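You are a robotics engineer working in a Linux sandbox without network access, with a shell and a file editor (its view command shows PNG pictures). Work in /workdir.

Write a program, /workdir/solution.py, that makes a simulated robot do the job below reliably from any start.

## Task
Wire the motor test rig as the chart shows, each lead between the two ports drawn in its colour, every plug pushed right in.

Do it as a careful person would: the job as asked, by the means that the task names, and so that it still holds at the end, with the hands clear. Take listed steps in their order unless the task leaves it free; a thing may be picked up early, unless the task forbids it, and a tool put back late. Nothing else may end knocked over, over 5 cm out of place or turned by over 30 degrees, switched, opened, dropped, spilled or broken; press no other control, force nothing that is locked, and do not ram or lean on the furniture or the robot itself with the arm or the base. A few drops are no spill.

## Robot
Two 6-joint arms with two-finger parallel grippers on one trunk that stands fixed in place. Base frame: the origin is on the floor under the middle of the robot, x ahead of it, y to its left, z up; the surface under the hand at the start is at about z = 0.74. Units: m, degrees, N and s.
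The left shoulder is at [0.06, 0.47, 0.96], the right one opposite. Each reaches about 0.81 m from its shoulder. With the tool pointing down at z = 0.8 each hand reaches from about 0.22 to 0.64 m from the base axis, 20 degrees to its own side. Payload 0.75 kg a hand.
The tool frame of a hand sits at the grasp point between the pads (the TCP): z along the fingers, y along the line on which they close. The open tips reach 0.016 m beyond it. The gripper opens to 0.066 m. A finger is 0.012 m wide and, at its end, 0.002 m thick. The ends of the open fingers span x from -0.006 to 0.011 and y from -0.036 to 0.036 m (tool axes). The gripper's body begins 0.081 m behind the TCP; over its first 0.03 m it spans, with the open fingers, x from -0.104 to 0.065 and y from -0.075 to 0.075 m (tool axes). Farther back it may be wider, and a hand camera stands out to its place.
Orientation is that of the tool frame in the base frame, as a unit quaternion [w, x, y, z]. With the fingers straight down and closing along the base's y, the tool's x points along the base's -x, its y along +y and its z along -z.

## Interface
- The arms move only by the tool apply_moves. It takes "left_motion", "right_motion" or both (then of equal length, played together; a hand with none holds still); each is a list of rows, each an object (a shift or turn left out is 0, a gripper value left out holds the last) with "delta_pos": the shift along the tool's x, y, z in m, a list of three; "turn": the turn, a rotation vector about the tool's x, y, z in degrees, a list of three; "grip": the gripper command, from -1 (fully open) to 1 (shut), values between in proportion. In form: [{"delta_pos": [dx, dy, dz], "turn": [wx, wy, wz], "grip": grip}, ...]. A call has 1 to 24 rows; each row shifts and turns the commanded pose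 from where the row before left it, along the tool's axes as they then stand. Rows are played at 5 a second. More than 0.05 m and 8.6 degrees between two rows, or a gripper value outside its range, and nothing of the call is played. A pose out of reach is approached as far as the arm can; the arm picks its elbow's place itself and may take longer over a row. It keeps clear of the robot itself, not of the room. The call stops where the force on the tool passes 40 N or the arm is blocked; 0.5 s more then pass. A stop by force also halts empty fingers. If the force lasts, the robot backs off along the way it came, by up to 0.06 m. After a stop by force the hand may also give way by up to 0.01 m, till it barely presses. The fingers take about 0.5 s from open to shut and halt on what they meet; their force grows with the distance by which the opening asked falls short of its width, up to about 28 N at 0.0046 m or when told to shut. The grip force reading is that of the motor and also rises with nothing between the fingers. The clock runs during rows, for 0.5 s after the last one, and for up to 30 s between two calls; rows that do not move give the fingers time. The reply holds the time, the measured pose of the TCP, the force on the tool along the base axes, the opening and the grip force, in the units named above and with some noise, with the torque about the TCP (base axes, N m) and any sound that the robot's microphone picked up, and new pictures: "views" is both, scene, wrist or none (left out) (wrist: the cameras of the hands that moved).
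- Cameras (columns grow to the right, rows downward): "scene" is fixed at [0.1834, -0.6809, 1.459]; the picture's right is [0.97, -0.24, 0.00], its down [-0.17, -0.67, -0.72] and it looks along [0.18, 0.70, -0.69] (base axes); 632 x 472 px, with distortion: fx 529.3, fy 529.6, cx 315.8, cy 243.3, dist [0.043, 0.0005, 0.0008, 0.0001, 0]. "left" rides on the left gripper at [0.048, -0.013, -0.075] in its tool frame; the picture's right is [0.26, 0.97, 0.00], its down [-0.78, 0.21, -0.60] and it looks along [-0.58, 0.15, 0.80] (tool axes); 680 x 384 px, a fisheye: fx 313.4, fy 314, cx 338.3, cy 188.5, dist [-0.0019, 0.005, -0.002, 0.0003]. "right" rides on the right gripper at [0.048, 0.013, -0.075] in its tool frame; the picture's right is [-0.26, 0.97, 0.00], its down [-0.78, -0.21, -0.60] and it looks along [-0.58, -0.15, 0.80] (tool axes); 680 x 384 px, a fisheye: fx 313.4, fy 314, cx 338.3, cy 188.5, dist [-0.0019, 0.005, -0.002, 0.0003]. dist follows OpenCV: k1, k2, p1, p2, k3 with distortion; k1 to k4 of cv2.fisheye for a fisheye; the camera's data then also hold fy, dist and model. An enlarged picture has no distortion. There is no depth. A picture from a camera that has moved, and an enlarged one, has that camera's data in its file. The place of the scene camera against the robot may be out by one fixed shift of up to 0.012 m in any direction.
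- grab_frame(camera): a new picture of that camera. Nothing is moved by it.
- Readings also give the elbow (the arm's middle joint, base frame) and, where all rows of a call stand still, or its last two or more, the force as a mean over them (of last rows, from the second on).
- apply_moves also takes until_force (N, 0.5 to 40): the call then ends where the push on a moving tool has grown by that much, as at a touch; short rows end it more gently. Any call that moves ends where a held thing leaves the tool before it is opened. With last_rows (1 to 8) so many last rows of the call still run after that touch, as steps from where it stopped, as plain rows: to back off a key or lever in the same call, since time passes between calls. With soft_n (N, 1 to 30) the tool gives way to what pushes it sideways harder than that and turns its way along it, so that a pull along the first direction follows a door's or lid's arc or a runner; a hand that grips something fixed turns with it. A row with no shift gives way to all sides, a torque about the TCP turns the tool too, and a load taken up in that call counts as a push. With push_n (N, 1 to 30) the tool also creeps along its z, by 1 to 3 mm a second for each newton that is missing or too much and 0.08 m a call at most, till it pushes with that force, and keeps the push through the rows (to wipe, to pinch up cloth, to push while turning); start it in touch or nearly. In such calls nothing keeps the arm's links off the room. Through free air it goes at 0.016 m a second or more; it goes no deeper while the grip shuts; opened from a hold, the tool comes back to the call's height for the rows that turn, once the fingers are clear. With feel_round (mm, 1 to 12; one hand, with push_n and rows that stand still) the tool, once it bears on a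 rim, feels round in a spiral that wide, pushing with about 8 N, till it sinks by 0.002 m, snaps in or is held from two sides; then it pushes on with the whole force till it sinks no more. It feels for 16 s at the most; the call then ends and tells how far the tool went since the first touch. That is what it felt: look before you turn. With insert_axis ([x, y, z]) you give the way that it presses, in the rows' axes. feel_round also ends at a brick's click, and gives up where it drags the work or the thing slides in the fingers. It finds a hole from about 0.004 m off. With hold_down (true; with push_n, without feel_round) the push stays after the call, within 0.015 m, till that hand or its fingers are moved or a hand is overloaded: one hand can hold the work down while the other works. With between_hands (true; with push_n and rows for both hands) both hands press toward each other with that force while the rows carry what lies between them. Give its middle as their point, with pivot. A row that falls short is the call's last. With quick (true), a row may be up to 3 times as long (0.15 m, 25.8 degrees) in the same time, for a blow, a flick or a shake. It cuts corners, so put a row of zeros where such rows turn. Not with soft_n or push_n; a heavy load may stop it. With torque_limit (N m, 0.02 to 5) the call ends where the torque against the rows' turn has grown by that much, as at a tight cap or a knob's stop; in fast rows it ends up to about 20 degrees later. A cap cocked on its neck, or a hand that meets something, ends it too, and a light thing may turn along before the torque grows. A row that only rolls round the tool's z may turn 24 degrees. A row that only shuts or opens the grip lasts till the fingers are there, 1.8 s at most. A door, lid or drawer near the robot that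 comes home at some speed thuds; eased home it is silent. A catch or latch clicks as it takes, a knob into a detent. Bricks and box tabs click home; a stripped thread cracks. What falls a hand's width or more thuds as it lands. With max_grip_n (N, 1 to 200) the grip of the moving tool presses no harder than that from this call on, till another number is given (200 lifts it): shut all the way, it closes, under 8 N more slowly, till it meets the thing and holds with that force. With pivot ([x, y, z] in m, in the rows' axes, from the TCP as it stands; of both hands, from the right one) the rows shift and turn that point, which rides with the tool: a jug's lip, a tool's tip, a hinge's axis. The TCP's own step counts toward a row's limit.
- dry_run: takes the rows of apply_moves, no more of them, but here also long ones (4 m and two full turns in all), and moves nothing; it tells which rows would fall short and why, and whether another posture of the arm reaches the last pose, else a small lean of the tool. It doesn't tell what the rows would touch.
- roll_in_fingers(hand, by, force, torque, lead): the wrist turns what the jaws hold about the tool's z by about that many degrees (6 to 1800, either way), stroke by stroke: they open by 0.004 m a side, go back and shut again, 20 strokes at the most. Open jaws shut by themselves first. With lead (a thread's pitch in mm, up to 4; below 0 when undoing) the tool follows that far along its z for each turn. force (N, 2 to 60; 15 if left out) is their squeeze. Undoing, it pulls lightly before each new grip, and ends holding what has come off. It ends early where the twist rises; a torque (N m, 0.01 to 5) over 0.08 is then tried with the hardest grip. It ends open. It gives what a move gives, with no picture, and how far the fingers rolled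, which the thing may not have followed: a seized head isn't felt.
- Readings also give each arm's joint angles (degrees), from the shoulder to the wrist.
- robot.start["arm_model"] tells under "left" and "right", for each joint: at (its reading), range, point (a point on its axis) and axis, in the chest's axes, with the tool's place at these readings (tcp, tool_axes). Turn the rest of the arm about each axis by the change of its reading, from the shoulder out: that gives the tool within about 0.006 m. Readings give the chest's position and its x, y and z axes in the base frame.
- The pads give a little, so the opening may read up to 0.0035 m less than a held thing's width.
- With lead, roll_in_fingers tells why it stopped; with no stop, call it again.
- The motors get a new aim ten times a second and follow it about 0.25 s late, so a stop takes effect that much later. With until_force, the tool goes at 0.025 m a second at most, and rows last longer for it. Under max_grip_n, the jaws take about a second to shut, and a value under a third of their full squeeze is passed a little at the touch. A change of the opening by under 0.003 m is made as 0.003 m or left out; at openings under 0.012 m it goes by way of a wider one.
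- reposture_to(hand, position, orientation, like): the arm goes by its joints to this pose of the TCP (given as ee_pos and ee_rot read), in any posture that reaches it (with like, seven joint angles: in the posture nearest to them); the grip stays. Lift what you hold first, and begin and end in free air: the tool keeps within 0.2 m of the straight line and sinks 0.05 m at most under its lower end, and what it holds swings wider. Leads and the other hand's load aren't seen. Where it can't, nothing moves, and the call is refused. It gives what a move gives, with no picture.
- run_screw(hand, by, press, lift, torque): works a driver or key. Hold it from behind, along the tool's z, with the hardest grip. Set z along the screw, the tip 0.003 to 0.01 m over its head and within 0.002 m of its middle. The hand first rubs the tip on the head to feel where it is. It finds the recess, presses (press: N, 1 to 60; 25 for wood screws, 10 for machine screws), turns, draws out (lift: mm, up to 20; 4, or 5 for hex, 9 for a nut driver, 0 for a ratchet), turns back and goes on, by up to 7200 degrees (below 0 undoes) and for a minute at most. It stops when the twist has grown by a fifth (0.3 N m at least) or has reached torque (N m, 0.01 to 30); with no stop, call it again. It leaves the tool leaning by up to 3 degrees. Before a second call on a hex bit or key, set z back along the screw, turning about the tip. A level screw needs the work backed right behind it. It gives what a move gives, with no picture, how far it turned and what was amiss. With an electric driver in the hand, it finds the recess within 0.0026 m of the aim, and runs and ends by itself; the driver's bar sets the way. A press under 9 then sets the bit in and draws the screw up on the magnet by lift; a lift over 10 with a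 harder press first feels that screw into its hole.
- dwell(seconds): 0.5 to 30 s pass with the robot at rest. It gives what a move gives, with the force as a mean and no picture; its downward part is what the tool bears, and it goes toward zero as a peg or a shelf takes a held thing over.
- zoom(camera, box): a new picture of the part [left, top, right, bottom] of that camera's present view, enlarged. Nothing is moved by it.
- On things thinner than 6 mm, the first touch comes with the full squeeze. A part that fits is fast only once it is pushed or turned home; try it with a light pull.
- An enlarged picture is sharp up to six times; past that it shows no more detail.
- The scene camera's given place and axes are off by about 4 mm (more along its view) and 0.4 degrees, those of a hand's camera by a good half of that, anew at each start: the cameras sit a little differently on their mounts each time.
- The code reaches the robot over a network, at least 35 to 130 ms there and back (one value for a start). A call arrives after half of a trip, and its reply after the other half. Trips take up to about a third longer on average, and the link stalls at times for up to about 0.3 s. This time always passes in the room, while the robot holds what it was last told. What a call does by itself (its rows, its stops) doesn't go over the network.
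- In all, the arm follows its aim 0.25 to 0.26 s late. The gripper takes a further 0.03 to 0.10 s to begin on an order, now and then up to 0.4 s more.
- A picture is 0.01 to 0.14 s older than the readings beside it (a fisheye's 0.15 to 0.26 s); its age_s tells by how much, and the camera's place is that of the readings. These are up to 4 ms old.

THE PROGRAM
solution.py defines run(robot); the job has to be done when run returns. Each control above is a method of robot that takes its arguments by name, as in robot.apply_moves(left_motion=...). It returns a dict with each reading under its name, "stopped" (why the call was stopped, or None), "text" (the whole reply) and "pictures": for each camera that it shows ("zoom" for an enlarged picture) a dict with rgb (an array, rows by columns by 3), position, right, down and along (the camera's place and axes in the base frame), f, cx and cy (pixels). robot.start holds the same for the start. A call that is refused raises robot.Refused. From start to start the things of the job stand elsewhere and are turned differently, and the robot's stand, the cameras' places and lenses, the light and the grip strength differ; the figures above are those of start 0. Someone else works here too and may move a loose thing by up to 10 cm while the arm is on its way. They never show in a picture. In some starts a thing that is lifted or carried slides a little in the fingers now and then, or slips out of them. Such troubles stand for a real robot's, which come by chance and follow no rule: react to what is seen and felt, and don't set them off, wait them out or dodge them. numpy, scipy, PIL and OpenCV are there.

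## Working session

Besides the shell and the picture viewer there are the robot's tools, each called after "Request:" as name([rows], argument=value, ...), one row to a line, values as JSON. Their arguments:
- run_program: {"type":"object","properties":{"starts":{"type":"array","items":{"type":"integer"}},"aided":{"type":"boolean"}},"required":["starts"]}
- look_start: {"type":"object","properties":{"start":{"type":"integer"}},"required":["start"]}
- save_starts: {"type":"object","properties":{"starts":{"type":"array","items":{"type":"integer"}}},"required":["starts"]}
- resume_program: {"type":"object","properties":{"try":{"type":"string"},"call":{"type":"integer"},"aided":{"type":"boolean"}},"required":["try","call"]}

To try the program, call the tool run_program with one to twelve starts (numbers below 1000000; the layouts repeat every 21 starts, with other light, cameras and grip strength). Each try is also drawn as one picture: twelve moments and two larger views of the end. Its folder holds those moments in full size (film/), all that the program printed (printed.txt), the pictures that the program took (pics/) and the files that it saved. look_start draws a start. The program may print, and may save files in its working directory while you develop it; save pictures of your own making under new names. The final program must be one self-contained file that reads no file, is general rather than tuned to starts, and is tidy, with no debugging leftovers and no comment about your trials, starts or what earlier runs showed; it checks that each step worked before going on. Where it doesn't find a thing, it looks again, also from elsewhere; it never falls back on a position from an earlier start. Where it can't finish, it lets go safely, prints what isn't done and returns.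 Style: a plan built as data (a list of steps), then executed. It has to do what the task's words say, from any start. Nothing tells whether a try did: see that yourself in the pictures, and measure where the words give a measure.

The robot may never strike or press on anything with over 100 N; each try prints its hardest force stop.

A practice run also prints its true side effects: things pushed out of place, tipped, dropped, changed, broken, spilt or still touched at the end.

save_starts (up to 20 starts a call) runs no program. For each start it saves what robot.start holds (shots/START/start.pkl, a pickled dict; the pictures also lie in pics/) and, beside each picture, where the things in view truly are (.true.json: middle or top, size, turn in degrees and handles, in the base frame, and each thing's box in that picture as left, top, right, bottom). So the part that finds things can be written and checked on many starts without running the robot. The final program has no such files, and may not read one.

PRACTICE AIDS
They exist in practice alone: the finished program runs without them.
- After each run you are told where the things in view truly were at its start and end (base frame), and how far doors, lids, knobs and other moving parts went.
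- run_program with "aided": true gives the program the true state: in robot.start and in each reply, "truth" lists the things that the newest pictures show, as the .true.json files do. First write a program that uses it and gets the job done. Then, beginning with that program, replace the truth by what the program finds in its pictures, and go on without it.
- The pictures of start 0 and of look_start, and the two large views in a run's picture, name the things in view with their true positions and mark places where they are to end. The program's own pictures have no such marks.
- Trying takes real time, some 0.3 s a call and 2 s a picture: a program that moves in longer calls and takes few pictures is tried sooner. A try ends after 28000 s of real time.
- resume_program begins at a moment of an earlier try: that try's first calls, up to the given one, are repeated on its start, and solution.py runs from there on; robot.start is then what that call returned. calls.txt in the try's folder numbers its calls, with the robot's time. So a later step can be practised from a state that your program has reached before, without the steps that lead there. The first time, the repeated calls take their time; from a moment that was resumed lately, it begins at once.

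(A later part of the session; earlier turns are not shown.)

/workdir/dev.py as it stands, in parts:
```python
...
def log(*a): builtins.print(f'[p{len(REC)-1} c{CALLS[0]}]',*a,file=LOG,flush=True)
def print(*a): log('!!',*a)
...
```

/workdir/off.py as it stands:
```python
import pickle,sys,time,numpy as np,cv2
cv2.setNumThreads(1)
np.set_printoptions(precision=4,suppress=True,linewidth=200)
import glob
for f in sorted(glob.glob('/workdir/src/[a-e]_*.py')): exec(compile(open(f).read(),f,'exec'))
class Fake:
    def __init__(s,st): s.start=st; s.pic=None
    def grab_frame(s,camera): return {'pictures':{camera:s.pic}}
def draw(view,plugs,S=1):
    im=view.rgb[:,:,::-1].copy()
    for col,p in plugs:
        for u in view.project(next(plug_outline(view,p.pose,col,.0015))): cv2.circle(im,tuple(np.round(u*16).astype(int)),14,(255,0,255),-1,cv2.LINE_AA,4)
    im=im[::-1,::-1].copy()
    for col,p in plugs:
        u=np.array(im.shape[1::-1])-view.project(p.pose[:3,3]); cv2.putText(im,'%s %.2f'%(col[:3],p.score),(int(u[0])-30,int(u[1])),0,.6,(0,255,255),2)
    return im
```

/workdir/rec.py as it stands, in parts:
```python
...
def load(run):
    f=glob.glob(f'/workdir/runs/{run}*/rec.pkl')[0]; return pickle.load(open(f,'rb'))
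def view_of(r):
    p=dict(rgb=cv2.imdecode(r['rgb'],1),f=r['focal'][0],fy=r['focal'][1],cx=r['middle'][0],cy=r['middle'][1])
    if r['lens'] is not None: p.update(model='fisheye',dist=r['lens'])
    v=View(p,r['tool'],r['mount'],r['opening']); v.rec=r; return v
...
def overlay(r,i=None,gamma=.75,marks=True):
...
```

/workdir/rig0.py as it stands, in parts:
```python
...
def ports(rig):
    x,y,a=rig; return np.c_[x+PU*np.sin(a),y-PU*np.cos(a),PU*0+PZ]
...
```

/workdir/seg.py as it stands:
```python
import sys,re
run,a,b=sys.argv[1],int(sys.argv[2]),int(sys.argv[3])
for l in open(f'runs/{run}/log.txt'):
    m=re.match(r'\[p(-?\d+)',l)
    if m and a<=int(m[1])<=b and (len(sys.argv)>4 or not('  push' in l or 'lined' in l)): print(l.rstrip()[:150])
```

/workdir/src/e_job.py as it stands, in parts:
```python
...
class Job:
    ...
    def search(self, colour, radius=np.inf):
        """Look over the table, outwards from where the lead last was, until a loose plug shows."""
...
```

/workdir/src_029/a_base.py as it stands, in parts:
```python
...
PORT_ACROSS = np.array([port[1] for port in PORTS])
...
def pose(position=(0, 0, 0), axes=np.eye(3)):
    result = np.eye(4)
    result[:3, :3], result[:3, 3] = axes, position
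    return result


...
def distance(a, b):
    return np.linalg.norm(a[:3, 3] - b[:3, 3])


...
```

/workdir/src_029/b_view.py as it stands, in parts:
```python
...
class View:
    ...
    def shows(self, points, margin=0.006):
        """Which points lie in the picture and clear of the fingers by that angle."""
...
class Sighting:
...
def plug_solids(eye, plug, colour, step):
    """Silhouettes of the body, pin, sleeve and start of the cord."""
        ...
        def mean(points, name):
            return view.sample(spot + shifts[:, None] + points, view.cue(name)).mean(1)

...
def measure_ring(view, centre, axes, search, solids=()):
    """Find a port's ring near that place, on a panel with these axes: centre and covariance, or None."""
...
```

Request:
run_program(starts=[119,120,121,122,123,124,126,127,128,129,130,131])

```text
start 119: the program ran to its end; ended at 921 s after 527 calls; force stops 0; side effects: none; picture: runs/029_start119/film.png
truly, at the start (base frame, m): red test lead middle [0.301, 0.353, 0.743]; red plug middle [0.398, 0.428, 0.746], turned -65.0 degrees; red plug middle [0.421, 0.379, 0.746], turned -65.0 degrees; black test lead middle [0.307, 0.017, 0.745]; black plug middle [0.387, 0.112, 0.746], turned -53.0 degrees; black plug middle [0.417, 0.068, 0.746], turned -52.0 degrees; white test lead middle [0.264, -0.094, 0.743]; white plug middle [0.384, -0.118, 0.746], turned -114.0 degrees; white plug middle [0.362, -0.167, 0.746], turned -114.0 degrees; yellow test lead middle [0.296, 0.214, 0.743]; yellow plug middle [0.415, 0.247, 0.746], turned -87.0 degrees; yellow plug middle [0.417, 0.193, 0.746], turned -87.0 degrees; blue test lead middle [0.372, -0.315, 0.743]; blue plug middle [0.491, -0.283, 0.746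], turned -88.0 degrees; blue plug middle [0.493, -0.337, 0.746], turned -88.0 degrees; green test lead middle [0.301, -0.005, 0.744]
truly, at the end (base frame, m): red test lead middle [0.372, 0.198, 0.766]; red plug middle [0.477, 0.315, 0.785], turned -90.0 degrees; red plug middle [0.477, 0.105, 0.785], turned -90.0 degrees; black test lead middle [0.371, 0.18, 0.763]; black plug middle [0.477, 0.275, 0.785], turned -90.0 degrees; black plug middle [0.477, 0.072, 0.785], turned -90.0 degrees; white test lead middle [0.376, 0.118, 0.774]; white plug middle [0.476, 0.039, 0.785], turned 91.0 degrees; white plug middle [0.476, 0.18, 0.785], turned -90.0 degrees; yellow test lead middle [0.41, -0.092, 0.764]; yellow plug middle [0.477, 0.006, 0.785], turned -90.0 degrees; yellow plug middle [0.477, -0.142, 0.785], turned -90.0 degrees; blue test lead middle [0.424, -0.125, 0.774]; blue plug middle [0.477, -0.027, 0.785], turned 90.0 degrees; blue plug middle [0.477, -0.208, 0.785], turned -90.0 degrees; green test lead middle [0.37, -0.145, 0.761]
seated [0, 1, 2, 3, 4, 5, 6, 7, 8, 9, 10, 11]

start 120: the program ran to its end; ended at 819 s after 473 calls; force stops 0; side effects: none; picture: runs/029_start120/film.png
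truly, at the start (base frame, m): red test lead middle [0.34, 0.374, 0.744]; red plug middle [0.431, 0.436, 0.746], turned -77.0 degrees; red plug middle [0.474, 0.392, 0.746], turned -72.0 degrees; black test lead middle [0.366, 0.136, 0.743]; black plug middle [0.476, 0.191, 0.746], turned -76.0 degrees; black plug middle [0.489, 0.139, 0.746], turned -76.0 degrees; white test lead middle [0.341, -0.038, 0.743]; white plug middle [0.455, -0.075, 0.746], turned -119.0 degrees; white plug middle [0.433, -0.119, 0.746], turned -121.0 degrees; yellow test lead middle [0.347, 0.34, 0.744]; yellow plug middle [0.474, 0.34, 0.746], turned -97.0 degrees; yellow plug middle [0.454, 0.291, 0.746], turned -103.0 degrees; blue test lead middle [0.376, -0.185, 0.743]; blue plug middle [0.49, -0.231, 0.746], turned -124.0 degrees; blue plug middle [0.459, -0.275, 0.746], turned -124.0 degrees; green test lead middle [0.339, 0.047, 0.743]
truly, at the end (base frame, m): red test lead middle [0.42, 0.264, 0.768]; red plug middle [0.527, 0.365, 0.785], turned -90.0 degrees; red plug middle [0.527, 0.155, 0.785], turned -122.0 degrees; black test lead middle [0.42, 0.222, 0.762]; black plug middle [0.527, 0.325, 0.785], turned -90.0 degrees; black plug middle [0.527, 0.122, 0.785], turned -90.0 degrees; white test lead middle [0.413, 0.159, 0.763]; white plug middle [0.526, 0.23, 0.785], turned -90.0 degrees; white plug middle [0.526, 0.089, 0.785], turned -90.0 degrees; yellow test lead middle [0.414, -0.018, 0.762]; yellow plug middle [0.527, 0.056, 0.785], turned -90.0 degrees; yellow plug middle [0.527, -0.092, 0.785], turned -90.0 degrees; blue test lead middle [0.416, -0.07, 0.765]; blue plug middle [0.527, 0.023, 0.785], turned -90.0 degrees; blue plug middle [0.527, -0.158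, 0.785], turned -90.0 degrees; green test lead middle [0.422, -0.083, 0.774]
seated [0, 1, 2, 3, 4, 5, 6, 7, 8, 9, 10, 11]

start 121: the program ran to its end; ended at 791 s after 459 calls; force stops 0; side effects: none; picture: runs/029_start121/film.png
truly, at the start (base frame, m): red test lead middle [0.371, 0.294, 0.743]; red plug middle [0.491, 0.32, 0.746], turned -90.0 degrees; red plug middle [0.49, 0.266, 0.746], turned -91.0 degrees; black test lead middle [0.357, 0.164, 0.744]; black plug middle [0.424, 0.062, 0.746], turned -155.0 degrees; black plug middle [0.394, 0.051, 0.746], turned -151.0 degrees; white test lead middle [0.336, -0.172, 0.743]; white plug middle [0.457, -0.164, 0.746], turned -99.0 degrees; white plug middle [0.449, -0.218, 0.746], turned -99.0 degrees; yellow test lead middle [0.35, 0.178, 0.745]; yellow plug middle [0.447, 0.255, 0.746], turned -65.0 degrees; yellow plug middle [0.481, 0.173, 0.748], turned -84.0 degrees; blue test lead middle [0.37, -0.34, 0.743]; blue plug middle [0.471, -0.27, 0.746], turned -68.0 degrees; blue plug middle [0.492, -0.32, 0.746], turned -68.0 degrees; green test lead middle [0.343, -0.013, 0.743]
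truly, at the end (base frame, m): red test lead middle [0.42, 0.16, 0.765]; red plug middle [0.527, 0.265, 0.785], turned -90.0 degrees; red plug middle [0.527, 0.055, 0.785], turned -90.0 degrees; black test lead middle [0.421, 0.122, 0.762]; black plug middle [0.527, 0.225, 0.785], turned -90.0 degrees; black plug middle [0.527, 0.022, 0.785], turned -90.0 degrees; white test lead middle [0.413, 0.059, 0.762]; white plug middle [0.526, 0.13, 0.785], turned -90.0 degrees; yellow test lead middle [0.413, -0.119, 0.765]; yellow plug middle [0.527, -0.192, 0.785], turned 90.0 degrees; yellow plug middle [0.527, -0.044, 0.785], turned 90.0 degrees; blue test lead middle [0.416, -0.167, 0.767]; blue plug middle [0.527, -0.258, 0.785], turned -90.0 degrees; green test lead middle [0.412, -0.167, 0.763]; green plug middle [0.527, -0.11, 0.785], turned -90.0 degrees; green plug middle [0.527, -0.225, 0.785], turned -90.0 degrees
seated [0, 1, 2, 3, 4, 5, 6, 7, 8, 9, 10, 11]

start 122: the program ran to its end; ended at 868 s after 489 calls; force stops 0; side effects: none; picture: runs/029_start122/film.png
truly, at the start (base frame, m): red test lead middle [0.328, 0.321, 0.743]; red plug middle [0.437, 0.378, 0.746], turned -75.0 degrees; red plug middle [0.451, 0.326, 0.746], turned -75.0 degrees; black test lead middle [0.279, 0.027, 0.744]; black plug middle [0.399, 0.053, 0.746], turned -90.0 degrees; black plug middle [0.399, -0.001, 0.746], turned -91.0 degrees; white test lead middle [0.284, -0.13, 0.743]; white plug middle [0.403, -0.104, 0.746], turned -91.0 degrees; white plug middle [0.403, -0.158, 0.746], turned -91.0 degrees; yellow test lead middle [0.319, 0.191, 0.743]; yellow plug middle [0.409, 0.274, 0.746], turned -60.0 degrees; yellow plug middle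 [0.436, 0.227, 0.746], turned -60.0 degrees; blue test lead middle [0.337, -0.239, 0.743]; blue plug middle [0.46, -0.245, 0.746], turned -105.0 degrees; blue plug middle [0.445, -0.297, 0.746], turned -105.0 degrees; green test lead middle [0.359, 0.005, 0.743]
truly, at the end (base frame, m): red test lead middle [0.421, 0.21, 0.763]; red plug middle [0.527, 0.315, 0.785], turned -90.0 degrees; red plug middle [0.527, 0.105, 0.785], turned -90.0 degrees; black test lead middle [0.419, 0.174, 0.765]; black plug middle [0.527, 0.275, 0.785], turned -90.0 degrees; black plug middle [0.527, 0.072, 0.785], turned -91.0 degrees; white test lead middle [0.488, 0.152, 0.77]; white plug middle [0.526, 0.039, 0.785], turned -90.0 degrees; white plug middle [0.526, 0.18, 0.785], turned -120.0 degrees; yellow test lead middle [0.414, -0.065, 0.763]; yellow plug middle [0.527, 0.006, 0.785], turned -90.0 degrees; yellow plug middle [0.527, -0.142, 0.785], turned -90.0 degrees; blue test lead middle [0.416, -0.117, 0.768]; blue plug middle [0.527, -0.027, 0.785], turned -90.0 degrees; green test lead middle [0.412, -0.118, 0.763]; green plug middle [0.527, -0.06, 0.785], turned -90.0 degrees
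seated [0, 1, 2, 3, 4, 5, 6, 7, 8, 9, 10, 11]

start 123: the program ran to its end; ended at 860 s after 479 calls; force stops 0; side effects: none; picture: runs/029_start123/film.png
truly, at the start (base frame, m): red test lead middle [0.349, 0.412, 0.743]; red plug middle [0.466, 0.374, 0.746], turned -121.0 degrees; red plug middle [0.438, 0.328, 0.746], turned -121.0 degrees; black test lead middle [0.354, 0.052, 0.743]; black plug middle [0.469, 0.096, 0.746], turned -82.0 degrees; black plug middle [0.476, 0.043, 0.746], turned -82.0 degrees; white test lead middle [0.282, -0.172, 0.744]; white plug middle [0.408, -0.145, 0.746], turned -89.0 degrees; white plug middle [0.392, -0.203, 0.746], turned -89.0 degrees; yellow test lead middle [0.354, 0.226, 0.743]; yellow plug middle [0.477, 0.233, 0.746], turned -99.0 degrees; yellow plug middle [0.468, 0.18, 0.746], turned -99.0 degrees; blue test lead middle [0.353, -0.186, 0.743]; blue plug middle [0.474, -0.163, 0.746], turned -92.0 degrees; blue plug middle [0.472, -0.217, 0.746], turned -91.0 degrees; green test lead middle [0.313, -0.023, 0.743]
truly, at the end (base frame, m): red test lead middle [0.42, 0.16, 0.768]; red plug middle [0.527, 0.265, 0.785], turned -90.0 degrees; red plug middle [0.527, 0.055, 0.785], turned -90.0 degrees; black test lead middle [0.42, 0.12, 0.766]; black plug middle [0.527, 0.225, 0.785], turned -88.0 degrees; black plug middle [0.527, 0.022, 0.785], turned -90.0 degrees; white test lead middle [0.413, 0.059, 0.763]; white plug middle [0.526, 0.13, 0.785], turned -90.0 degrees; white plug middle [0.526, -0.011, 0.785], turned -90.0 degrees; yellow test lead middle [0.416, -0.123, 0.772]; yellow plug middle [0.527, -0.044, 0.785], turned -89.0 degrees; yellow plug middle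 [0.527, -0.192, 0.785], turned -82.0 degrees; blue test lead middle [0.417, -0.167, 0.763]; blue plug middle [0.527, -0.077, 0.785], turned -90.0 degrees; blue plug middle [0.527, -0.258, 0.785], turned -90.0 degrees; green test lead middle [0.411, -0.166, 0.764]
seated [0, 1, 2, 3, 4, 5, 6, 7, 8, 9, 10, 11]

start 124: the program ran to its end; ended at 736 s after 451 calls; force stops 0; side effects: none; picture: runs/029_start124/film.png
truly, at the start (base frame, m): red test lead middle [0.34, 0.352, 0.743]; red plug middle [0.439, 0.424, 0.746], turned -67.0 degrees; red plug middle [0.46, 0.375, 0.746], turned -67.0 degrees; black test lead middle [0.29, 0.097, 0.743]; black plug middle [0.409, 0.123, 0.746], turned -90.0 degrees; black plug middle [0.409, 0.069, 0.746], turned -90.0 degrees; white test lead middle [0.296, -0.102, 0.744]; white plug middle [0.406, -0.062, 0.746], turned -90.0 degrees; white plug middle [0.423, -0.128, 0.746], turned -90.0 degrees; yellow test lead middle [0.357, 0.246, 0.743]; yellow plug middle [0.478, 0.27, 0.746], turned -91.0 degrees; yellow plug middle [0.476, 0.216, 0.746], turned -91.0 degrees; blue test lead middle [0.251, -0.288, 0.742]; blue plug middle [0.335, -0.198, 0.746], turned -56.0 degrees; blue plug middle [0.365, -0.243, 0.746], turned -56.0 degrees; green test lead middle [0.37, -0.059, 0.743]
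truly, at the end (base frame, m): red test lead middle [0.42, 0.21, 0.767]; red plug middle [0.526, 0.315, 0.785], turned -90.0 degrees; red plug middle [0.527, 0.105, 0.785], turned -90.0 degrees; black test lead middle [0.42, 0.174, 0.763]; black plug middle [0.527, 0.275, 0.785], turned -90.0 degrees; black plug middle [0.527, 0.072, 0.785], turned -90.0 degrees; white test lead middle [0.413, 0.11, 0.764]; white plug middle [0.526, 0.18, 0.785], turned -90.0 degrees; white plug middle [0.526, 0.039, 0.785], turned -90.0 degrees; yellow test lead middle [0.43, -0.069, 0.768]; yellow plug middle [0.527, -0.142, 0.785], turned -90.0 degrees; yellow plug middle [0.527, 0.006, 0.785], turned -90.0 degrees; blue test lead middle [0.434, -0.117, 0.77]; blue plug middle [0.527, -0.208, 0.785], turned -90.0 degrees; green test lead middle [0.412, -0.121, 0.761]; green plug middle [0.527, -0.06, 0.785], turned -90.0 degrees
seated [0, 1, 2, 3, 4, 5, 6, 7, 8, 9, 10, 11]

start 126: the program ran to its end; ended at 761 s after 457 calls; force stops 0; side effects: none; picture: runs/029_start126/film.png
truly, at the start (base frame, m): red test lead middle [0.266, 0.265, 0.743]; red plug middle [0.374, 0.322, 0.746], turned -74.0 degrees; red plug middle [0.389, 0.27, 0.746], turned -75.0 degrees; black test lead middle [0.275, 0.103, 0.743]; black plug middle [0.391, 0.095, 0.746], turned -107.0 degrees; black plug middle [0.388, 0.043, 0.746], turned -112.0 degrees; white test lead middle [0.313, -0.157, 0.743]; white plug middle [0.432, -0.183, 0.746], turned -115.0 degrees; white plug middle [0.409, -0.231, 0.746], turned -115.0 degrees; yellow test lead middle [0.301, 0.19, 0.743]; yellow plug middle [0.43, 0.214, 0.746], turned -90.0 degrees; yellow plug middle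 [0.411, 0.162, 0.746], turned -89.0 degrees; blue test lead middle [0.269, -0.289, 0.743]; blue plug middle [0.392, -0.291, 0.746], turned -103.0 degrees; blue plug middle [0.38, -0.343, 0.746], turned -103.0 degrees; green test lead middle [0.283, -0.044, 0.743]
truly, at the end (base frame, m): red test lead middle [0.37, 0.16, 0.766]; red plug middle [0.477, 0.265, 0.785], turned -90.0 degrees; red plug middle [0.477, 0.055, 0.785], turned -90.0 degrees; black test lead middle [0.37, 0.124, 0.763]; black plug middle [0.477, 0.225, 0.785], turned -90.0 degrees; black plug middle [0.477, 0.022, 0.785], turned -90.0 degrees; white test lead middle [0.363, 0.061, 0.763]; white plug middle [0.476, 0.13, 0.785], turned -90.0 degrees; white plug middle [0.476, -0.011, 0.785], turned -90.0 degrees; yellow test lead middle [0.384, -0.118, 0.771]; yellow plug middle [0.477, -0.044, 0.785], turned 90.0 degrees; yellow plug middle [0.477, -0.192, 0.785], turned -54.0 degrees; blue test lead middle [0.365, -0.168, 0.768]; blue plug middle [0.477, -0.077, 0.785], turned -90.0 degrees; blue plug middle [0.477, -0.258, 0.785], turned -90.0 degrees; green test lead middle [0.362, -0.167, 0.761]
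seated [0, 1, 2, 3, 4, 5, 6, 7, 8, 9, 10, 11]

start 127: the program ran to its end; ended at 777 s after 455 calls; force stops 0; side effects: none; picture: runs/029_start127/film.png
truly, at the start (base frame, m): red test lead middle [0.47, 0.506, 0.743]; red plug middle [0.586, 0.548, 0.746], turned -83.0 degrees; black test lead middle [0.312, 0.236, 0.744]; black plug middle [0.429, 0.208, 0.746], turned -117.0 degrees; black plug middle [0.411, 0.159, 0.746], turned -119.0 degrees; white test lead middle [0.356, 0.002, 0.743]; white plug middle [0.476, -0.005, 0.746], turned -106.0 degrees; white plug middle [0.465, -0.059, 0.746], turned -111.0 degrees; yellow test lead middle [0.357, 0.291, 0.743]; yellow plug middle [0.478, 0.313, 0.746], turned -92.0 degrees; yellow plug middle [0.475, 0.259, 0.746], turned -91.0 degrees; blue test lead middle [0.446, -0.239, 0.743]; blue plug middle [0.561, -0.195, 0.746], turned -82.0 degrees; blue plug middle [0.569, -0.249, 0.746], turned -82.0 degrees; green test lead middle [0.304, 0.079, 0.744]; green plug middle [0.433, 0.083, 0.746], turned -98.0 degrees
truly, at the end (base frame, m): red test lead middle [0.42, 0.31, 0.765]; red plug middle [0.526, 0.415, 0.785], turned -90.0 degrees; red plug middle [0.527, 0.205, 0.785], turned -90.0 degrees; black test lead middle [0.42, 0.273, 0.763]; black plug middle [0.527, 0.375, 0.785], turned -90.0 degrees; black plug middle [0.527, 0.172, 0.785], turned -90.0 degrees; white test lead middle [0.413, 0.212, 0.763]; white plug middle [0.526, 0.28, 0.785], turned -90.0 degrees; white plug middle [0.526, 0.139, 0.785], turned -90.0 degrees; yellow test lead middle [0.42, 0.028, 0.773]; yellow plug middle [0.527, -0.042, 0.785], turned -90.0 degrees; yellow plug middle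 [0.527, 0.106, 0.785], turned -90.0 degrees; blue test lead middle [0.417, -0.016, 0.763]; blue plug middle [0.527, 0.073, 0.785], turned -90.0 degrees; blue plug middle [0.527, -0.108, 0.785], turned -90.0 degrees; green test lead middle [0.427, -0.014, 0.762]
seated [0, 1, 2, 3, 4, 5, 6, 7, 8, 9, 10, 11]

start 128: the program ran to its end; ended at 959 s after 573 calls; force stops 0; side effects: none; picture: runs/029_start128/film.png
truly, at the start (base frame, m): red test lead middle [0.269, 0.2, 0.745]; red plug middle [0.391, 0.23, 0.746], turned -88.0 degrees; red plug middle [0.385, 0.173, 0.747], turned -88.0 degrees; black test lead middle [0.336, 0.153, 0.744]; black plug middle [0.45, 0.094, 0.746], turned -127.0 degrees; black plug middle [0.406, 0.058, 0.746], turned -126.0 degrees; white test lead middle [0.307, -0.231, 0.743]; white plug middle [0.391, -0.142, 0.746], turned -56.0 degrees; white plug middle [0.421, -0.187, 0.746], turned -56.0 degrees; yellow test lead middle [0.33, 0.186, 0.744]; yellow plug middle [0.45, 0.194, 0.746], turned -99.0 degrees; yellow plug middle [0.446, 0.141, 0.746], turned -103.0 degrees; blue test lead middle [0.353, -0.325, 0.743]; blue plug middle [0.466, -0.276, 0.746], turned -79.0 degrees; blue plug middle [0.476, -0.329, 0.746], turned -79.0 degrees; green test lead middle [0.372, -0.097, 0.743]
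truly, at the end (base frame, m): red test lead middle [0.443, 0.172, 0.774]; red plug middle [0.527, 0.055, 0.785], turned -90.0 degrees; red plug middle [0.527, 0.265, 0.785], turned -125.0 degrees; black test lead middle [0.422, 0.135, 0.762]; black plug middle [0.526, 0.225, 0.785], turned -90.0 degrees; black plug middle [0.527, 0.022, 0.785], turned -91.0 degrees; white test lead middle [0.445, 0.088, 0.771]; white plug middle [0.526, -0.011, 0.785], turned -90.0 degrees; white plug middle [0.526, 0.13, 0.785], turned -80.0 degrees; yellow test lead middle [0.423, -0.118, 0.775]; yellow plug middle [0.527, -0.192, 0.785], turned -90.0 degrees; yellow plug middle [0.527, -0.044, 0.785], turned 92.0 degrees; blue test lead middle [0.416, -0.161, 0.765]; blue plug middle [0.527, -0.077, 0.785], turned -90.0 degrees; blue plug middle [0.527, -0.258, 0.785], turned -90.0 degrees; green test lead middle [0.412, -0.168, 0.762]
seated [0, 1, 2, 3, 4, 5, 6, 7, 8, 9, 10, 11]

start 129: the program ran to its end; ended at 841 s after 457 calls; force stops 0; side effects: none; picture: runs/029_start129/film.png
truly, at the start (base frame, m): red test lead middle [0.294, 0.349, 0.743]; red plug middle [0.394, 0.427, 0.746], turned -66.0 degrees; red plug middle [0.414, 0.366, 0.746], turned -65.0 degrees; black test lead middle [0.343, 0.173, 0.743]; black plug middle [0.456, 0.219, 0.746], turned -80.0 degrees; black plug middle [0.466, 0.165, 0.746], turned -80.0 degrees; white test lead middle [0.361, -0.087, 0.743]; white plug middle [0.467, -0.026, 0.746], turned -73.0 degrees; white plug middle [0.483, -0.077, 0.746], turned -73.0 degrees; yellow test lead middle [0.361, 0.315, 0.744]; yellow plug middle [0.463, 0.323, 0.746], turned -111.0 degrees; yellow plug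 middle [0.49, 0.264, 0.746], turned -105.0 degrees; blue test lead middle [0.273, -0.261, 0.743]; blue plug middle [0.359, -0.173, 0.746], turned -57.0 degrees; blue plug middle [0.388, -0.218, 0.746], turned -57.0 degrees; green test lead middle [0.327, 0.083, 0.743]
truly, at the end (base frame, m): red test lead middle [0.42, 0.263, 0.768]; red plug middle [0.527, 0.365, 0.785], turned -90.0 degrees; red plug middle [0.527, 0.155, 0.785], turned -118.0 degrees; black test lead middle [0.42, 0.223, 0.762]; black plug middle [0.527, 0.325, 0.785], turned -90.0 degrees; black plug middle [0.527, 0.122, 0.785], turned -90.0 degrees; white test lead middle [0.428, 0.163, 0.771]; white plug middle [0.526, 0.23, 0.785], turned 90.0 degrees; white plug middle [0.526, 0.089, 0.785], turned 90.0 degrees; yellow test lead middle [0.428, -0.016, 0.767]; yellow plug middle [0.527, -0.092, 0.785], turned -90.0 degrees; yellow plug middle [0.527, 0.056, 0.785], turned -90.0 degrees; blue test lead middle [0.423, -0.068, 0.779]; blue plug middle [0.527, -0.158, 0.785], turned -90.0 degrees; blue plug middle [0.527, 0.023, 0.785], turned -91.0 degrees; green test lead middle [0.412, -0.066, 0.762]
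seated [0, 1, 2, 3, 4, 5, 6, 7, 8, 9, 10, 11]

start 130: the program ran to its end; ended at 1436 s after 752 calls; force stops 2, the hardest at 44 N; side effects: none; picture: runs/029_start130/film.png
truly, at the start (base frame, m): red test lead middle [0.312, 0.325, 0.743]; red plug middle [0.425, 0.277, 0.746], turned -126.0 degrees; red plug middle [0.394, 0.233, 0.746], turned -126.0 degrees; black test lead middle [0.319, 0.063, 0.744]; black plug middle [0.441, 0.074, 0.746], turned -98.0 degrees; black plug middle [0.434, 0.02, 0.746], turned -98.0 degrees; white test lead middle [0.303, -0.178, 0.743]; white plug middle [0.424, -0.186, 0.746], turned -107.0 degrees; white plug middle [0.409, -0.238, 0.746], turned -107.0 degrees; yellow test lead middle [0.354, 0.125, 0.743]; yellow plug middle [0.454, 0.195, 0.746], turned -68.0 degrees; yellow plug middle [0.475, 0.145, 0.746], turned -68.0 degrees; blue test lead middle [0.48, -0.353, 0.743]; blue plug middle [0.595, -0.397, 0.746], turned -124.0 degrees; blue plug middle [0.565, -0.442, 0.746], turned -124.0 degrees; green test lead middle [0.345, -0.063, 0.743]
truly, at the end (base frame, m): red test lead middle [0.425, 0.105, 0.77]; red plug middle [0.527, 0.005, 0.785], turned 92.0 degrees; red plug middle [0.527, 0.215, 0.785], turned -90.0 degrees; black test lead middle [0.42, 0.074, 0.764]; black plug middle [0.527, 0.175, 0.785], turned -90.0 degrees; black plug middle [0.527, -0.028, 0.785], turned -90.0 degrees; white test lead middle [0.443, 0.061, 0.794]; white plug middle [0.526, 0.08, 0.785], turned 89.0 degrees; white plug middle [0.525, -0.061, 0.785], turned -90.0 degrees; yellow test lead middle [0.426, -0.155, 0.769]; yellow plug middle [0.527, -0.242, 0.785], turned -90.0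 degrees; yellow plug middle [0.526, -0.094, 0.785], turned 86.0 degrees; blue test lead middle [0.415, -0.219, 0.771]; blue plug middle [0.527, -0.127, 0.785], turned -89.0 degrees; blue plug middle [0.527, -0.308, 0.785], turned -90.0 degrees; green test lead middle [0.411, -0.217, 0.763]
seated [0, 1, 2, 3, 4, 5, 6, 7, 8, 9, 10, 11]

start 131: the program ran to its end; ended at 1027 s after 548 calls; force stops 0; side effects: none; picture: runs/029_start131/film.png
truly, at the start (base frame, m): red test lead middle [0.334, 0.391, 0.743]; red plug middle [0.456, 0.409, 0.746], turned -94.0 degrees; red plug middle [0.452, 0.355, 0.746], turned -94.0 degrees; black test lead middle [0.366, 0.175, 0.743]; black plug middle [0.485, 0.207, 0.746], turned -88.0 degrees; black plug middle [0.487, 0.153, 0.746], turned -88.0 degrees; white test lead middle [0.311, -0.135, 0.744]; white plug middle [0.41, -0.064, 0.746], turned -69.0 degrees; white plug middle [0.431, -0.114, 0.746], turned -68.0 degrees; yellow test lead middle [0.344, 0.29, 0.743]; yellow plug middle [0.465, 0.311, 0.746], turned -93.0 degrees; yellow plug middle [0.462, 0.257, 0.746], turned -93.0 degrees; blue test lead middle [0.365, -0.181, 0.743]; blue plug middle [0.484, -0.211, 0.746], turned -116.0 degrees; blue plug middle [0.46, -0.259, 0.746], turned -116.0 degrees; green test lead middle [0.364, -0.03, 0.743]
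truly, at the end (base frame, m): red test lead middle [0.42, 0.256, 0.766]; red plug middle [0.527, 0.365, 0.785], turned -90.0 degrees; red plug middle [0.527, 0.155, 0.785], turned -90.0 degrees; black test lead middle [0.42, 0.225, 0.762]; black plug middle [0.527, 0.325, 0.785], turned -90.0 degrees; black plug middle [0.527, 0.122, 0.785], turned -90.0 degrees; white test lead middle [0.43, 0.17, 0.772]; white plug middle [0.526, 0.089, 0.785], turned -91.0 degrees; white plug middle [0.526, 0.23, 0.785], turned -90.0 degrees; yellow test lead middle [0.446, -0.052, 0.768]; yellow plug middle [0.527, -0.092, 0.785], turned -90.0 degrees; yellow plug middle [0.527, 0.056, 0.785], turned -90.0 degrees; blue test lead middle [0.416, -0.068, 0.766]; blue plug middle [0.527, 0.023, 0.785], turned -90.0 degrees; blue plug middle [0.527, -0.158, 0.785], turned -90.0 degrees; green test lead middle [0.412, -0.057, 0.763]
seated [0, 1, 2, 3, 4, 5, 6, 7, 8, 9, 10, 11]
```

```bash
cd /workdir && python3 summ.py 029 700; grep -h inspect runs/029_start130/log.txt | tail -16 | cut -c1-80;  grep -h inspect runs/029_start124/log.txt | tail -12 | cut -c1-80
```

```text
029_start119 end 920.5 s, 162 pics, 526 calls seated 12
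   bla: *16 s2 *13 iOUT-1.1@36 AGAIN@36 | whi: P@39 *13 s5 *13 | gre: *13x2 | yel: *13 AFRESH@94 pop@97 *13x2 | red: *13x2 | blu: *13 s1 *13 | blu: iOUT-1.@149 AGAIN@149 | gre: !! All leads are wired as the chart shows.@162
029_start120 end 819.1 s, 151 pics, 472 calls seated 12
   bla: *16x2 | whi: *13x2 | gre: *13 *16 | yel: *13 bad@97 *13 | red: *13 *16 | blu: *13 *16 | gre: !! All leads are wired as the chart shows.@151
029_start121 end 790.8 s, 149 pics, 458 calls seated 12
   bla: *13 s3 *13 | whi: *13 *16 | gre: *13x2 | yel: P@86 *13x2 | red: *13x2 | blu: *13 *16 | gre: !! All leads are wired as the chart shows.@149
029_start122 end 867.5 s, 154 pics, 488 calls seated 12
   whi: P@21 s1 *13 s1 *13 | gre: *16 *13 | yel: s1 *16 M@70 !! yellow lead: the yellow plug is not seen clearly in the fingers@75 M@76 s4 *13 | red: *13 *16 | bla: *13x2 | blu: *13 *16 | gre: !! All leads are wired as the chart shows.@154
029_start123 end 860.2 s, 149 pics, 478 calls seated 12
   bla: *13 *16 | whi: *13 M@46 s1 *13 | blu: *13x2 | gre: *13x2 | yel: P@91 s1 *13x2 | red: *16 *13 | blu: iOUT-1.@136 AGAIN@136 | gre: !! All leads are wired as the chart shows.@149
029_start124 end 735.9 s, 143 pics, 450 calls seated 12
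   bla: *16 *13 | whi: *13x2 | gre: *13x2 | yel: *13 M@85 s5 *16 | red: *13 *16 | blu: *13 *16 | gre: !! All leads are wired as the chart shows.@143
029_start126 end 761.3 s, 142 pics, 456 calls seated 12
   bla: *13x2 | whi: *13 s1 *13 | gre: *13x2 | yel: P@69 *13 AFRESH@83 pop@86 *13x2 | red: *13x2 | blu: *13x2 | gre: !! All leads are wired as the chart shows.@142
029_start127 end 777.1 s, 140 pics, 454 calls seated 12
   bla: *16x2 | whi: *13x2 | gre: *13 M@61 *13 | yel: *16 s2 *13 | red: *16x2 | blu: *13 *16 | gre: !! All leads are wired as the chart shows.@140
029_start128 end 959.2 s, 182 pics, 572 calls seated 12
   bla: *13x2 | whi: s1 *13 AFRESH@47 pop@50 *13 s1 *13 | gre: *13x2 | yel: P@78 OVER@81 P@82 s1 !! yellow lead: the yellow plug is not seen clearly in the fingers@86 P@87 *13x2 | red: *13x2 | blu: *13x2 | gre: iOUT-1.1@157 AGAIN@157 | blu: iOUT-0.8@169 AGAIN@169 iOUT-0.8@171 | gre: !! All leads are wired as the chart shows.@182
029_start129 end 840.5 s, 139 pics, 456 calls seated 12
   bla: *13x2 | whi: P@38 s1 *13x2 | gre: *13x2 | yel: *13 M@84 s4 *13 | red: *16 *13 | blu: *16 *13 | gre: !! All leads are wired as the chart shows.@139
029_start130 end 1436.2 s, 217 pics, 751 calls seated 12
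   bla: *13x2 | whi: *13 gone@53x3 M@66 s2 OVER@69 gone@77 AFRESH@81 pop@84 *13 M@89 s4 bad@99 EDGE0.85@104 *16 | gre: *13x2 | yel: P@127 *13x2 F40@148 | red: *16 SILENT@166 iOUT-2.2@167 AGAIN@167 *22 iOUT-2.1@169 BEHIND@169 iOUT-1.8@171 pop@173 *16 | blu: *16 s4 *16 | bla: F44@195 | whi: iOUT-2.5@197 AGAIN@197 SILENT@199 BEHIND@200 SILENT@201 pop@203 *13 | gre: !! All leads are wired as the chart shows.@217
029_start131 end 1026.8 s, 164 pics, 547 calls seated 12
   bla: *13x2 | whi: P@39 *13x2 | gre: *16x2 | yel: bad@87 *13 M@97 OVER@100 AFRESH@101 pop@104 *13 M@109 *16 | red: *13 *16 | blu: *16 s2 *13 | gre: !! All leads are wired as the chart shows.@164
[p196 c670]  inspect [ 0.6  0.3 -0.5] 0.67 port 4 [4]
[p197 c673]  inspect [-2.5 -0.2 -0.5] 0.75 port 2 [2]
[p200 c689]  inspect [ 0.4  0.1 -0.6] 0.75 port 2 [2]
[p202 c704]  inspect [ 0.1 -0.2 -0.4] 0.76 port 2 [2]
[p206 c724]  inspect [ 0.5  0.2 -0.5] 0.77 port 2 [2]
[p207 c727]  inspect [-0.6  0.2 -0.4] 0.76 port 5 [5]
[p208 c729]  inspect [-0.5  0.3 -0.1] 0.74 port 6 [6]
[p209 c731]  inspect [ 1.2 -0.1 -0.3] 0.72 port 9 []
[p210 c733]  inspect [ 0.5 -0.2 -0.5] 0.67 port 7 [7]
[p211 c735]  inspect [ 1.   0.  -0.4] 0.74 port 11 []
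[p212 c737]  inspect [ 0.9  0.4 -0.5] 0.74 port 8 []
[p213 c739]  inspect [ 0.5  0.1 -0.5] 0.73 port 10 [10]
[p214 c742]  inspect [ 0.1 -0.1 -0.3] 0.53 port 0 [0]
[p215 c744]  inspect [ 0.   0.  -0.2] 0.67 port 3 [3]
[p216 c746]  inspect [ 0.3  0.1 -0.5] 0.62 port 1 [1]
[p217 c749]  inspect [ 0.5  0.3 -0.5] 0.67 port 4 [4]
[p132 c424]  inspect [ 0.8 -0.1 -0.6] 0.70 port 11 [11]
[p133 c427]  inspect [ 0.1  0.1 -0.6] 0.69 port 0 [0]
[p134 c429]  inspect [ 0.3  0.3 -0.2] 0.56 port 3 [3]
[p135 c431]  inspect [ 0.6 -0.1 -0.6] 0.67 port 1 [1]
[p136 c433]  inspect [ 0.1  0.1 -0.2] 0.54 port 4 [4]
[p137 c435]  inspect [ 0.3  0.1 -0.3] 0.76 port 2 [2]
[p138 c437]  inspect [-0.2  0.1 -0.6] 0.72 port 5 []
[p139 c439]  inspect [ 0.1  0.2 -0.5] 0.71 port 6 []
[p140 c442]  inspect [-0.1  0.3 -0.5] 0.64 port 9 []
[p141 c444]  inspect [ 0.1  0.2 -0.5] 0.70 port 7 []
[p142 c446]  inspect [-0.5 -1.  -0.3] 0.70 port 8 []
[p143 c448]  inspect [-0.3  0.2 -0.6] 0.66 port 10 []
```

```bash
cd /workdir && python3 seg.py 029_start130 146 149 v | cut -c1-170 | head -30; python3 seg.py 029_start130 193 197 v | cut -c1-170 | head -30; python3 - <<'EOF'
import os; os.chdir('/workdir')
from rec import *
st,R,M=load('029_start130')
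for k,m in enumerate(M):
    if m['reply']['stopped']:
        for mm_ in M[k-2:k+2]:
            print(mm_['arm'],mm_['by'],mm_['pic'],mm_['n'],(mm_['tool'][:3,3]*1000).round(),mm_['reply']['stopped'],np.round(mm_['reply'][mm_['arm']+'_contact_force']),mm_['reply'][mm_['arm']+'_finger_gap'])
        print()
EOF
python3 rec.py 029_start130 4 0.45 147:149,166,194:197 n
```

```text
[p148 c469]  lined tip [-3.   0.2 -0.8] rot [ 5.3 -2.1 -0.1] F [-10.  -8.   0.]  [ 1.5  0.  13.2] [ 0.4  7.1 -0.1] 0.76 [6]
[p148 c470]   push 3 tip [ 3.1 -0.1 -3. ] rot [ 5.2  0.6 -0.2] F [-17. -10.  -0.]
[p148 c471]   push 6 tip [ 3.1 -0.2 -2.5] rot [5.7 0.  0. ] F [-8. -0. -1.]
[p148 c472]   push 9 tip [ 6.9 -0.3  1.5] rot [ 5.9 -0.3 -0.3] F [-12.  -2.  -2.]
[p148 c473]   push 13 tip [14.6 -0.2  0.9] rot [ 5.8  0.3 -0.7] F [-6.  6. 12.] snap
[p148 c474]   push 18 tip [14.7 -0.2  1.1] rot [ 5.9  0.3 -1. ] F [-19.   1.   9.]
[p148 c475]   push 22 tip [14.8 -0.5  1.3] rot [ 5.8  0.9 -1.5] F [-25.  -0.   8.]
[p148 c476] !! yellow lead: the right arm was stopped: stopped in row 9 (right hand): the force on the tool passed its limit at 40 N (the readings are
[p149 c483]  inspect [-0.4  0.4 -0.4] 0.71 port 6 [7]
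[p149 c483] === wire red
[p193 c660]  inspect [ 0.2  0.3 -0.2] 0.53 port 0 [0]
[p194 c662]  inspect [ 0.1 -0.1 -0.4] 0.67 port 3 [3]
[p194 c662] === wire black
[p195 c664]  inspect [ 0.3  0.2 -0.4] 0.66 port 1 [1]
[p195 c665] !! black lead: the left arm was stopped: stopped in row 7 (left hand): the force on the tool passed its limit at 44 N (the readings are fr
[p196 c670]  inspect [ 0.6  0.3 -0.5] 0.67 port 4 [4]
[p196 c670] === wire white
[p197 c673]  inspect [-2.5 -0.2 -0.5] 0.75 port 2 [2]
[p197 c673] again
right ['push_home', 'rock', 'push'] 149 12 [524. -97. 799.] None [-19.   1.   9.] 0.0109
right ['push_home', 'rock', 'push'] 149 12 [524. -97. 800.] None [-25.  -0.   8.] 0.0109
right ['push_home', 'rock', 'push'] 149 12 [524. -97. 800.] stopped in row 9 (right hand): the force on the tool passed its limit at 40 N (the readings are from after the stop); the commanded pose is now the measured one [4. 4. 7.] 0.0109
right ['recover', 'release', 'move'] 149 4 [524. -96. 856.] None [ 0. -0. -4.] 0.0218

left ['inspect', 'travel', 'move'] 194 9 [509.   9. 835.] None [-6.  6.  1.] 0.0656
left ['inspect', 'travel', 'move'] 195 7 [512. 174. 839.] None [ 8. -7. -4.] 0.0656
left ['park', 'travel', 'move'] 196 14 [443. 206. 874.] stopped in row 7 (left hand): the force on the tool passed its limit at 44 N (the readings are from after the stop); the commanded pose is now the measured one [-2. -6. -7.] 0.0659
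left ['park', 'travel', 'move'] 196 1 [444. 206. 876.] None [ 12. -17. -10.] 0.0659
```

View /workdir/v/a.png

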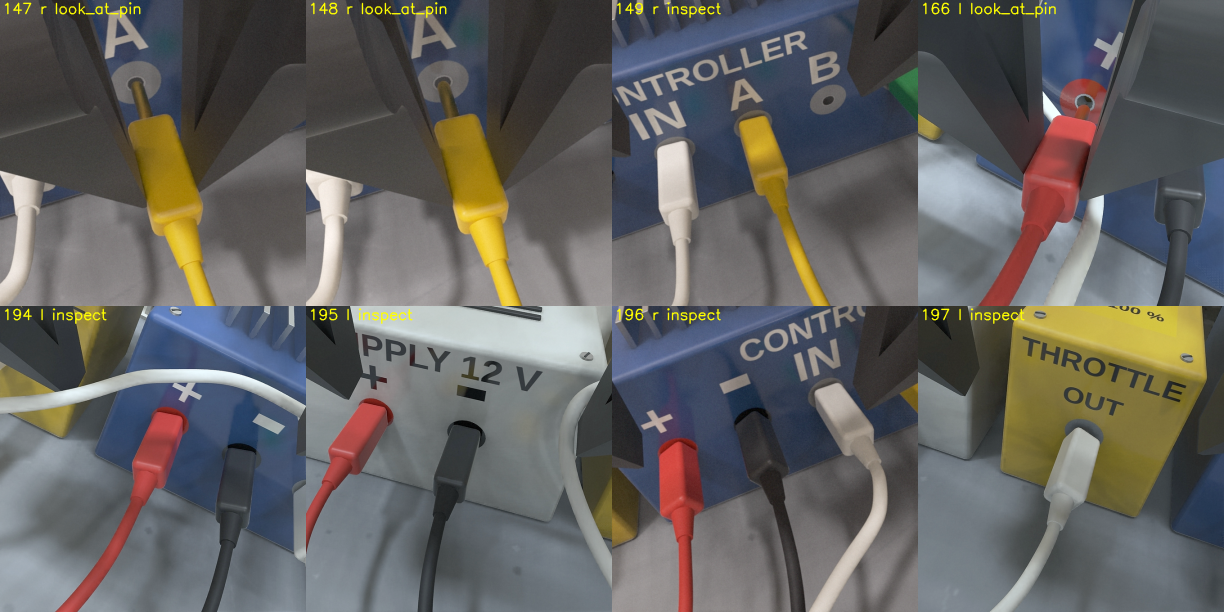

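```bash
cd /workdir && python3 - <<'EOF'
import glob,re,numpy as np,collections
V=collections.defaultdict(list)
for f in sorted(glob.glob('runs/02[7-9]*/log.txt')):
    for l in open(f):
        m=re.search(r'\[p(\d+).* inspect \[(.*?)\] (\S+) port (\d+) \[(.*)\]',l)
        if m:
            x,y,z=map(float,m.group(2).split()); port=int(m.group(4)); seen=[int(a) for a in m.group(5).split(',') if a.strip()]
            V['own' if port in seen else 'other' if seen else 'none'].append(x)
for k,v in V.items(): v=np.array(v); print(k,len(v),'mean %.2f sd %.2f'%(v.mean(),v.std()),np.percentile(v,[1,5,10,25,50,75,95]),[(t,round((v<-t).mean(),3)) for t in(.3,.4,.5,.7)])
EOF
for s in 124 127 128; do grep -h "inspect.*port [01] " runs/029_start$s/log.txt | cut -c1-70; grep -B8 -m1 "inspect.*port $([ $s = 128 ] && echo 1 || echo 0) " runs/029_start$s/log.txt | cut -c1-120; done
```

```text
own 518 mean 0.40 sd 0.51 [-1.1  0.   0.1  0.2  0.4  0.5  1.6] [(0.3, np.float64(0.017)), (0.4, np.float64(0.017)), (0.5, np.float64(0.015)), (0.7, np.float64(0.014))]
other 182 mean 0.41 sd 0.22 [-0.219  0.005  0.1    0.3    0.5    0.5    0.7  ] [(0.3, np.float64(0.005)), (0.4, np.float64(0.0)), (0.5, np.float64(0.0)), (0.7, np.float64(0.0))]
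none 289 mean 0.40 sd 0.61 [-1.1  -0.66 -0.4   0.    0.4   0.8   1.46] [(0.3, np.float64(0.107)), (0.4, np.float64(0.09)), (0.5, np.float64(0.066)), (0.7, np.float64(0.042))]
[p32 c87]  inspect [ 0.8 -0.  -0.7] 0.70 port 1 [0, 1]
[p115 c365]  inspect [ 0.   0.1 -0.5] 0.66 port 0 [0]
[p133 c427]  inspect [ 0.1  0.1 -0.6] 0.69 port 0 [0]
[p135 c431]  inspect [ 0.6 -0.1 -0.6] 0.67 port 1 [1]
[p110 c347] plug_in 0
[p114 c356]  lined tip [-2.8 -0.6 -0.8] rot [ 0.3 -0.2 -0.3] F [ 1. -0. -5.]  [ 1.   0.3 15. ] [-0.2 19.9 -0.2] 0.75 [0]
[p114 c357]   push 3 tip [ 4.7 -0.1 -1.5] rot [ 0.6  0.5 -0.1] F [-11.   3.  -2.] 
[p114 c358]   push 13 tip [12.8  0.4 -0.7] rot [0.3 0.4 0.2] F [-4. -3. -5.] 
[p114 c359]   push 16 tip [15.   0.8 -0.6] rot [0.3 0.1 0.3] F [-2. -6. -5.] 
[p114 c360]   push 16 tip [15.9  0.6  0.1] rot [ 0.2 -0.2  0.2] F [ 4. -7. -6.] snap
[p114 c361]   push 18 tip [16.8  0.2  0.9] rot [ 0.1 -0.2  0.4] F [ 1. -6. -7.] 
[p114 c362]   push 0 tip [16.5  0.1  0.9] rot [ 0.  -0.3  0.5] F [ 6. -2. -8.] 
[p115 c365]  inspect [ 0.   0.1 -0.5] 0.66 port 0 [0]
[p36 c107]  inspect [ 0.3  0.3 -0.1] 0.60 port 1 [0, 1]
[p104 c340]  inspect [ 0.   0.4 -0.5] 0.63 port 0 [0]
[p130 c429]  inspect [-0.1  0.3 -0.4] 0.65 port 0 [0]
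[p132 c433]  inspect [ 1.8  0.1 -0. ] 0.57 port 1 [1]
[p101 c326] plug_in 0
[p103 c331]  lined tip [-7.4  0.1 -0.1] rot [-0.3 -0.3  0.4] F [-7. -0.  1.]  [ 3.2  0.3 12.9] [ 0.  20.2  0.5] 0.80 [0]
[p103 c332]   push 3 tip [ 5.7  0.4 -0.9] rot [ 0.1  0.3 -0.1] F [-11.  -0.  -1.] 
[p103 c333]   push 13 tip [13.6  0.6 -0.8] rot [0.3 0.3 0.2] F [-2. -2. -4.] 
[p103 c334]   push 16 tip [15.2  0.4 -0.5] rot [0.1 0.1 0.1] F [ 2. -3. -8.] 
[p103 c335]   push 16 tip [16.7  0.6 -0.5] rot [ 0.1 -0.1  0.3] F [  5.  -2. -10.] snap
[p103 c336]   push 18 tip [16.9  0.6  0.2] rot [ 0.1 -0.4  0. ] F [  4.  -4. -10.] 
[p103 c337]   push 0 tip [16.9  0.7  0.3] rot [-0.1 -0.6 -0.1] F [ 7. -1. -6.] 
[p104 c340]  inspect [ 0.   0.4 -0.5] 0.63 port 0 [0]
[p37 c105]  inspect [ 0.4  0.2 -0.4] 0.63 port 1 [0, 1]
[p129 c421]  inspect [ 0.5  0.3 -0.4] 0.65 port 0 [0]
[p147 c480]  inspect [ 0.4  0.4 -0.1] 0.62 port 0 [0]
[p149 c484]  inspect [-0.   0.  -0.7] 0.70 port 1 [1]
[p160 c517]  inspect [ 0.3  0.3 -0. ] 0.63 port 0 [0]
[p162 c521]  inspect [-0.1  0.  -0.6] 0.67 port 1 [1]
[p174 c553]  inspect [ 0.8  0.2 -0.5] 0.65 port 0 [0]
[p176 c557]  inspect [-0.1  0.  -0.6] 0.68 port 1 [1]
[p30 c82] pick left 20 0 0.0 [349.3 110.3 744.1] 60
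[p33 c91]  hold [ 2.3  0.5 14. ] [ 0.2 19.8  1.3] 0.0109 0.87
[p33 c91] plug_in 1
[p36 c98]  lined tip [-3.8  0.9 -0.6] rot [0.2 0.  0.2] F [-7.  4.  2.]  [ 2.5  0.5 13.6] [-0.  20.1  0.8] 0.84 [1]
[p36 c99]   push 3 tip [ 9.  -0.  -0.5] rot [ 0.1  0.4 -0.1] F [-12.   6.   0.] 
[p36 c100]   push 13 tip [16.8  0.  -0.9] rot [ 0.1  0.4 -0. ] F [-1. -7. -4.] snap
[p36 c101]   push 18 tip [16.9  0.  -0.3] rot [ 0.1  0.  -0.1] F [-4. -8. -5.] 
[p36 c102]   push 0 tip [16.9  0.2 -0.1] rot [-0.1  0.1 -0.5] F [ 1.  0. -6.] 
[p37 c105]  inspect [ 0.4  0.2 -0.4] 0.63 port 1 [0, 1]
```

```bash
cd /workdir && cat > t_insp.py <<'EOF'
from rec import *
import glob,collections
C=collections.Counter(); ims=[]; D=collections.defaultdict(list)
for f in sorted(glob.glob('runs/02[89]*/rec.pkl')):
    st,R,M=pickle.load(open(f,'rb'))
    for i,r in enumerate(R):
        if r['by']!='inspect' or not r['fits']: continue
        best=max(r['fits'],key=lambda x:x[5])
        if best[5]<.45: continue
        v=view_of(r); rig=r['rig']; ports=[rig@pose([0,-a,.045]) for a in PORT_ACROSS]
        port=int(np.argmin([distance(p,best[4]) for p in ports]))
        C[port,'all']+=1
        if r['seen']: continue
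        C[port,'none']+=1
        near=[k for k in range(12) if abs(PORT_ACROSS[k]-PORT_ACROSS[port])<.05]
        solids=[s for k in near for s in plug_solids(v.eye,ports[k]@pose(-X*.014),'red',.003)]
        got=[k for k in near if v.shows(ports[k][:3,3],-.03) and measure_ring(v,ports[k][:3,3],rig[:3,:3],.003,solids)]
        C[port,'gain']+=bool(got)
        if len(ims)<12 and C[port,'none']%12==1: ims.append(cv2.resize(overlay(r,port,marks=False),(330,330),interpolation=cv2.INTER_AREA))
for p in range(12): print(p,C[p,'all'],C[p,'none'],C[p,'gain'])
G(ims,4,'v/a.png')
EOF
python3 t_insp.py
```

```text
0 60 0 0
1 57 0 0
2 58 0 0
3 60 0 0
4 58 0 0
5 62 30 30
6 69 30 22
7 41 17 10
8 51 25 14
9 57 33 8
10 52 26 13
11 48 29 8
```

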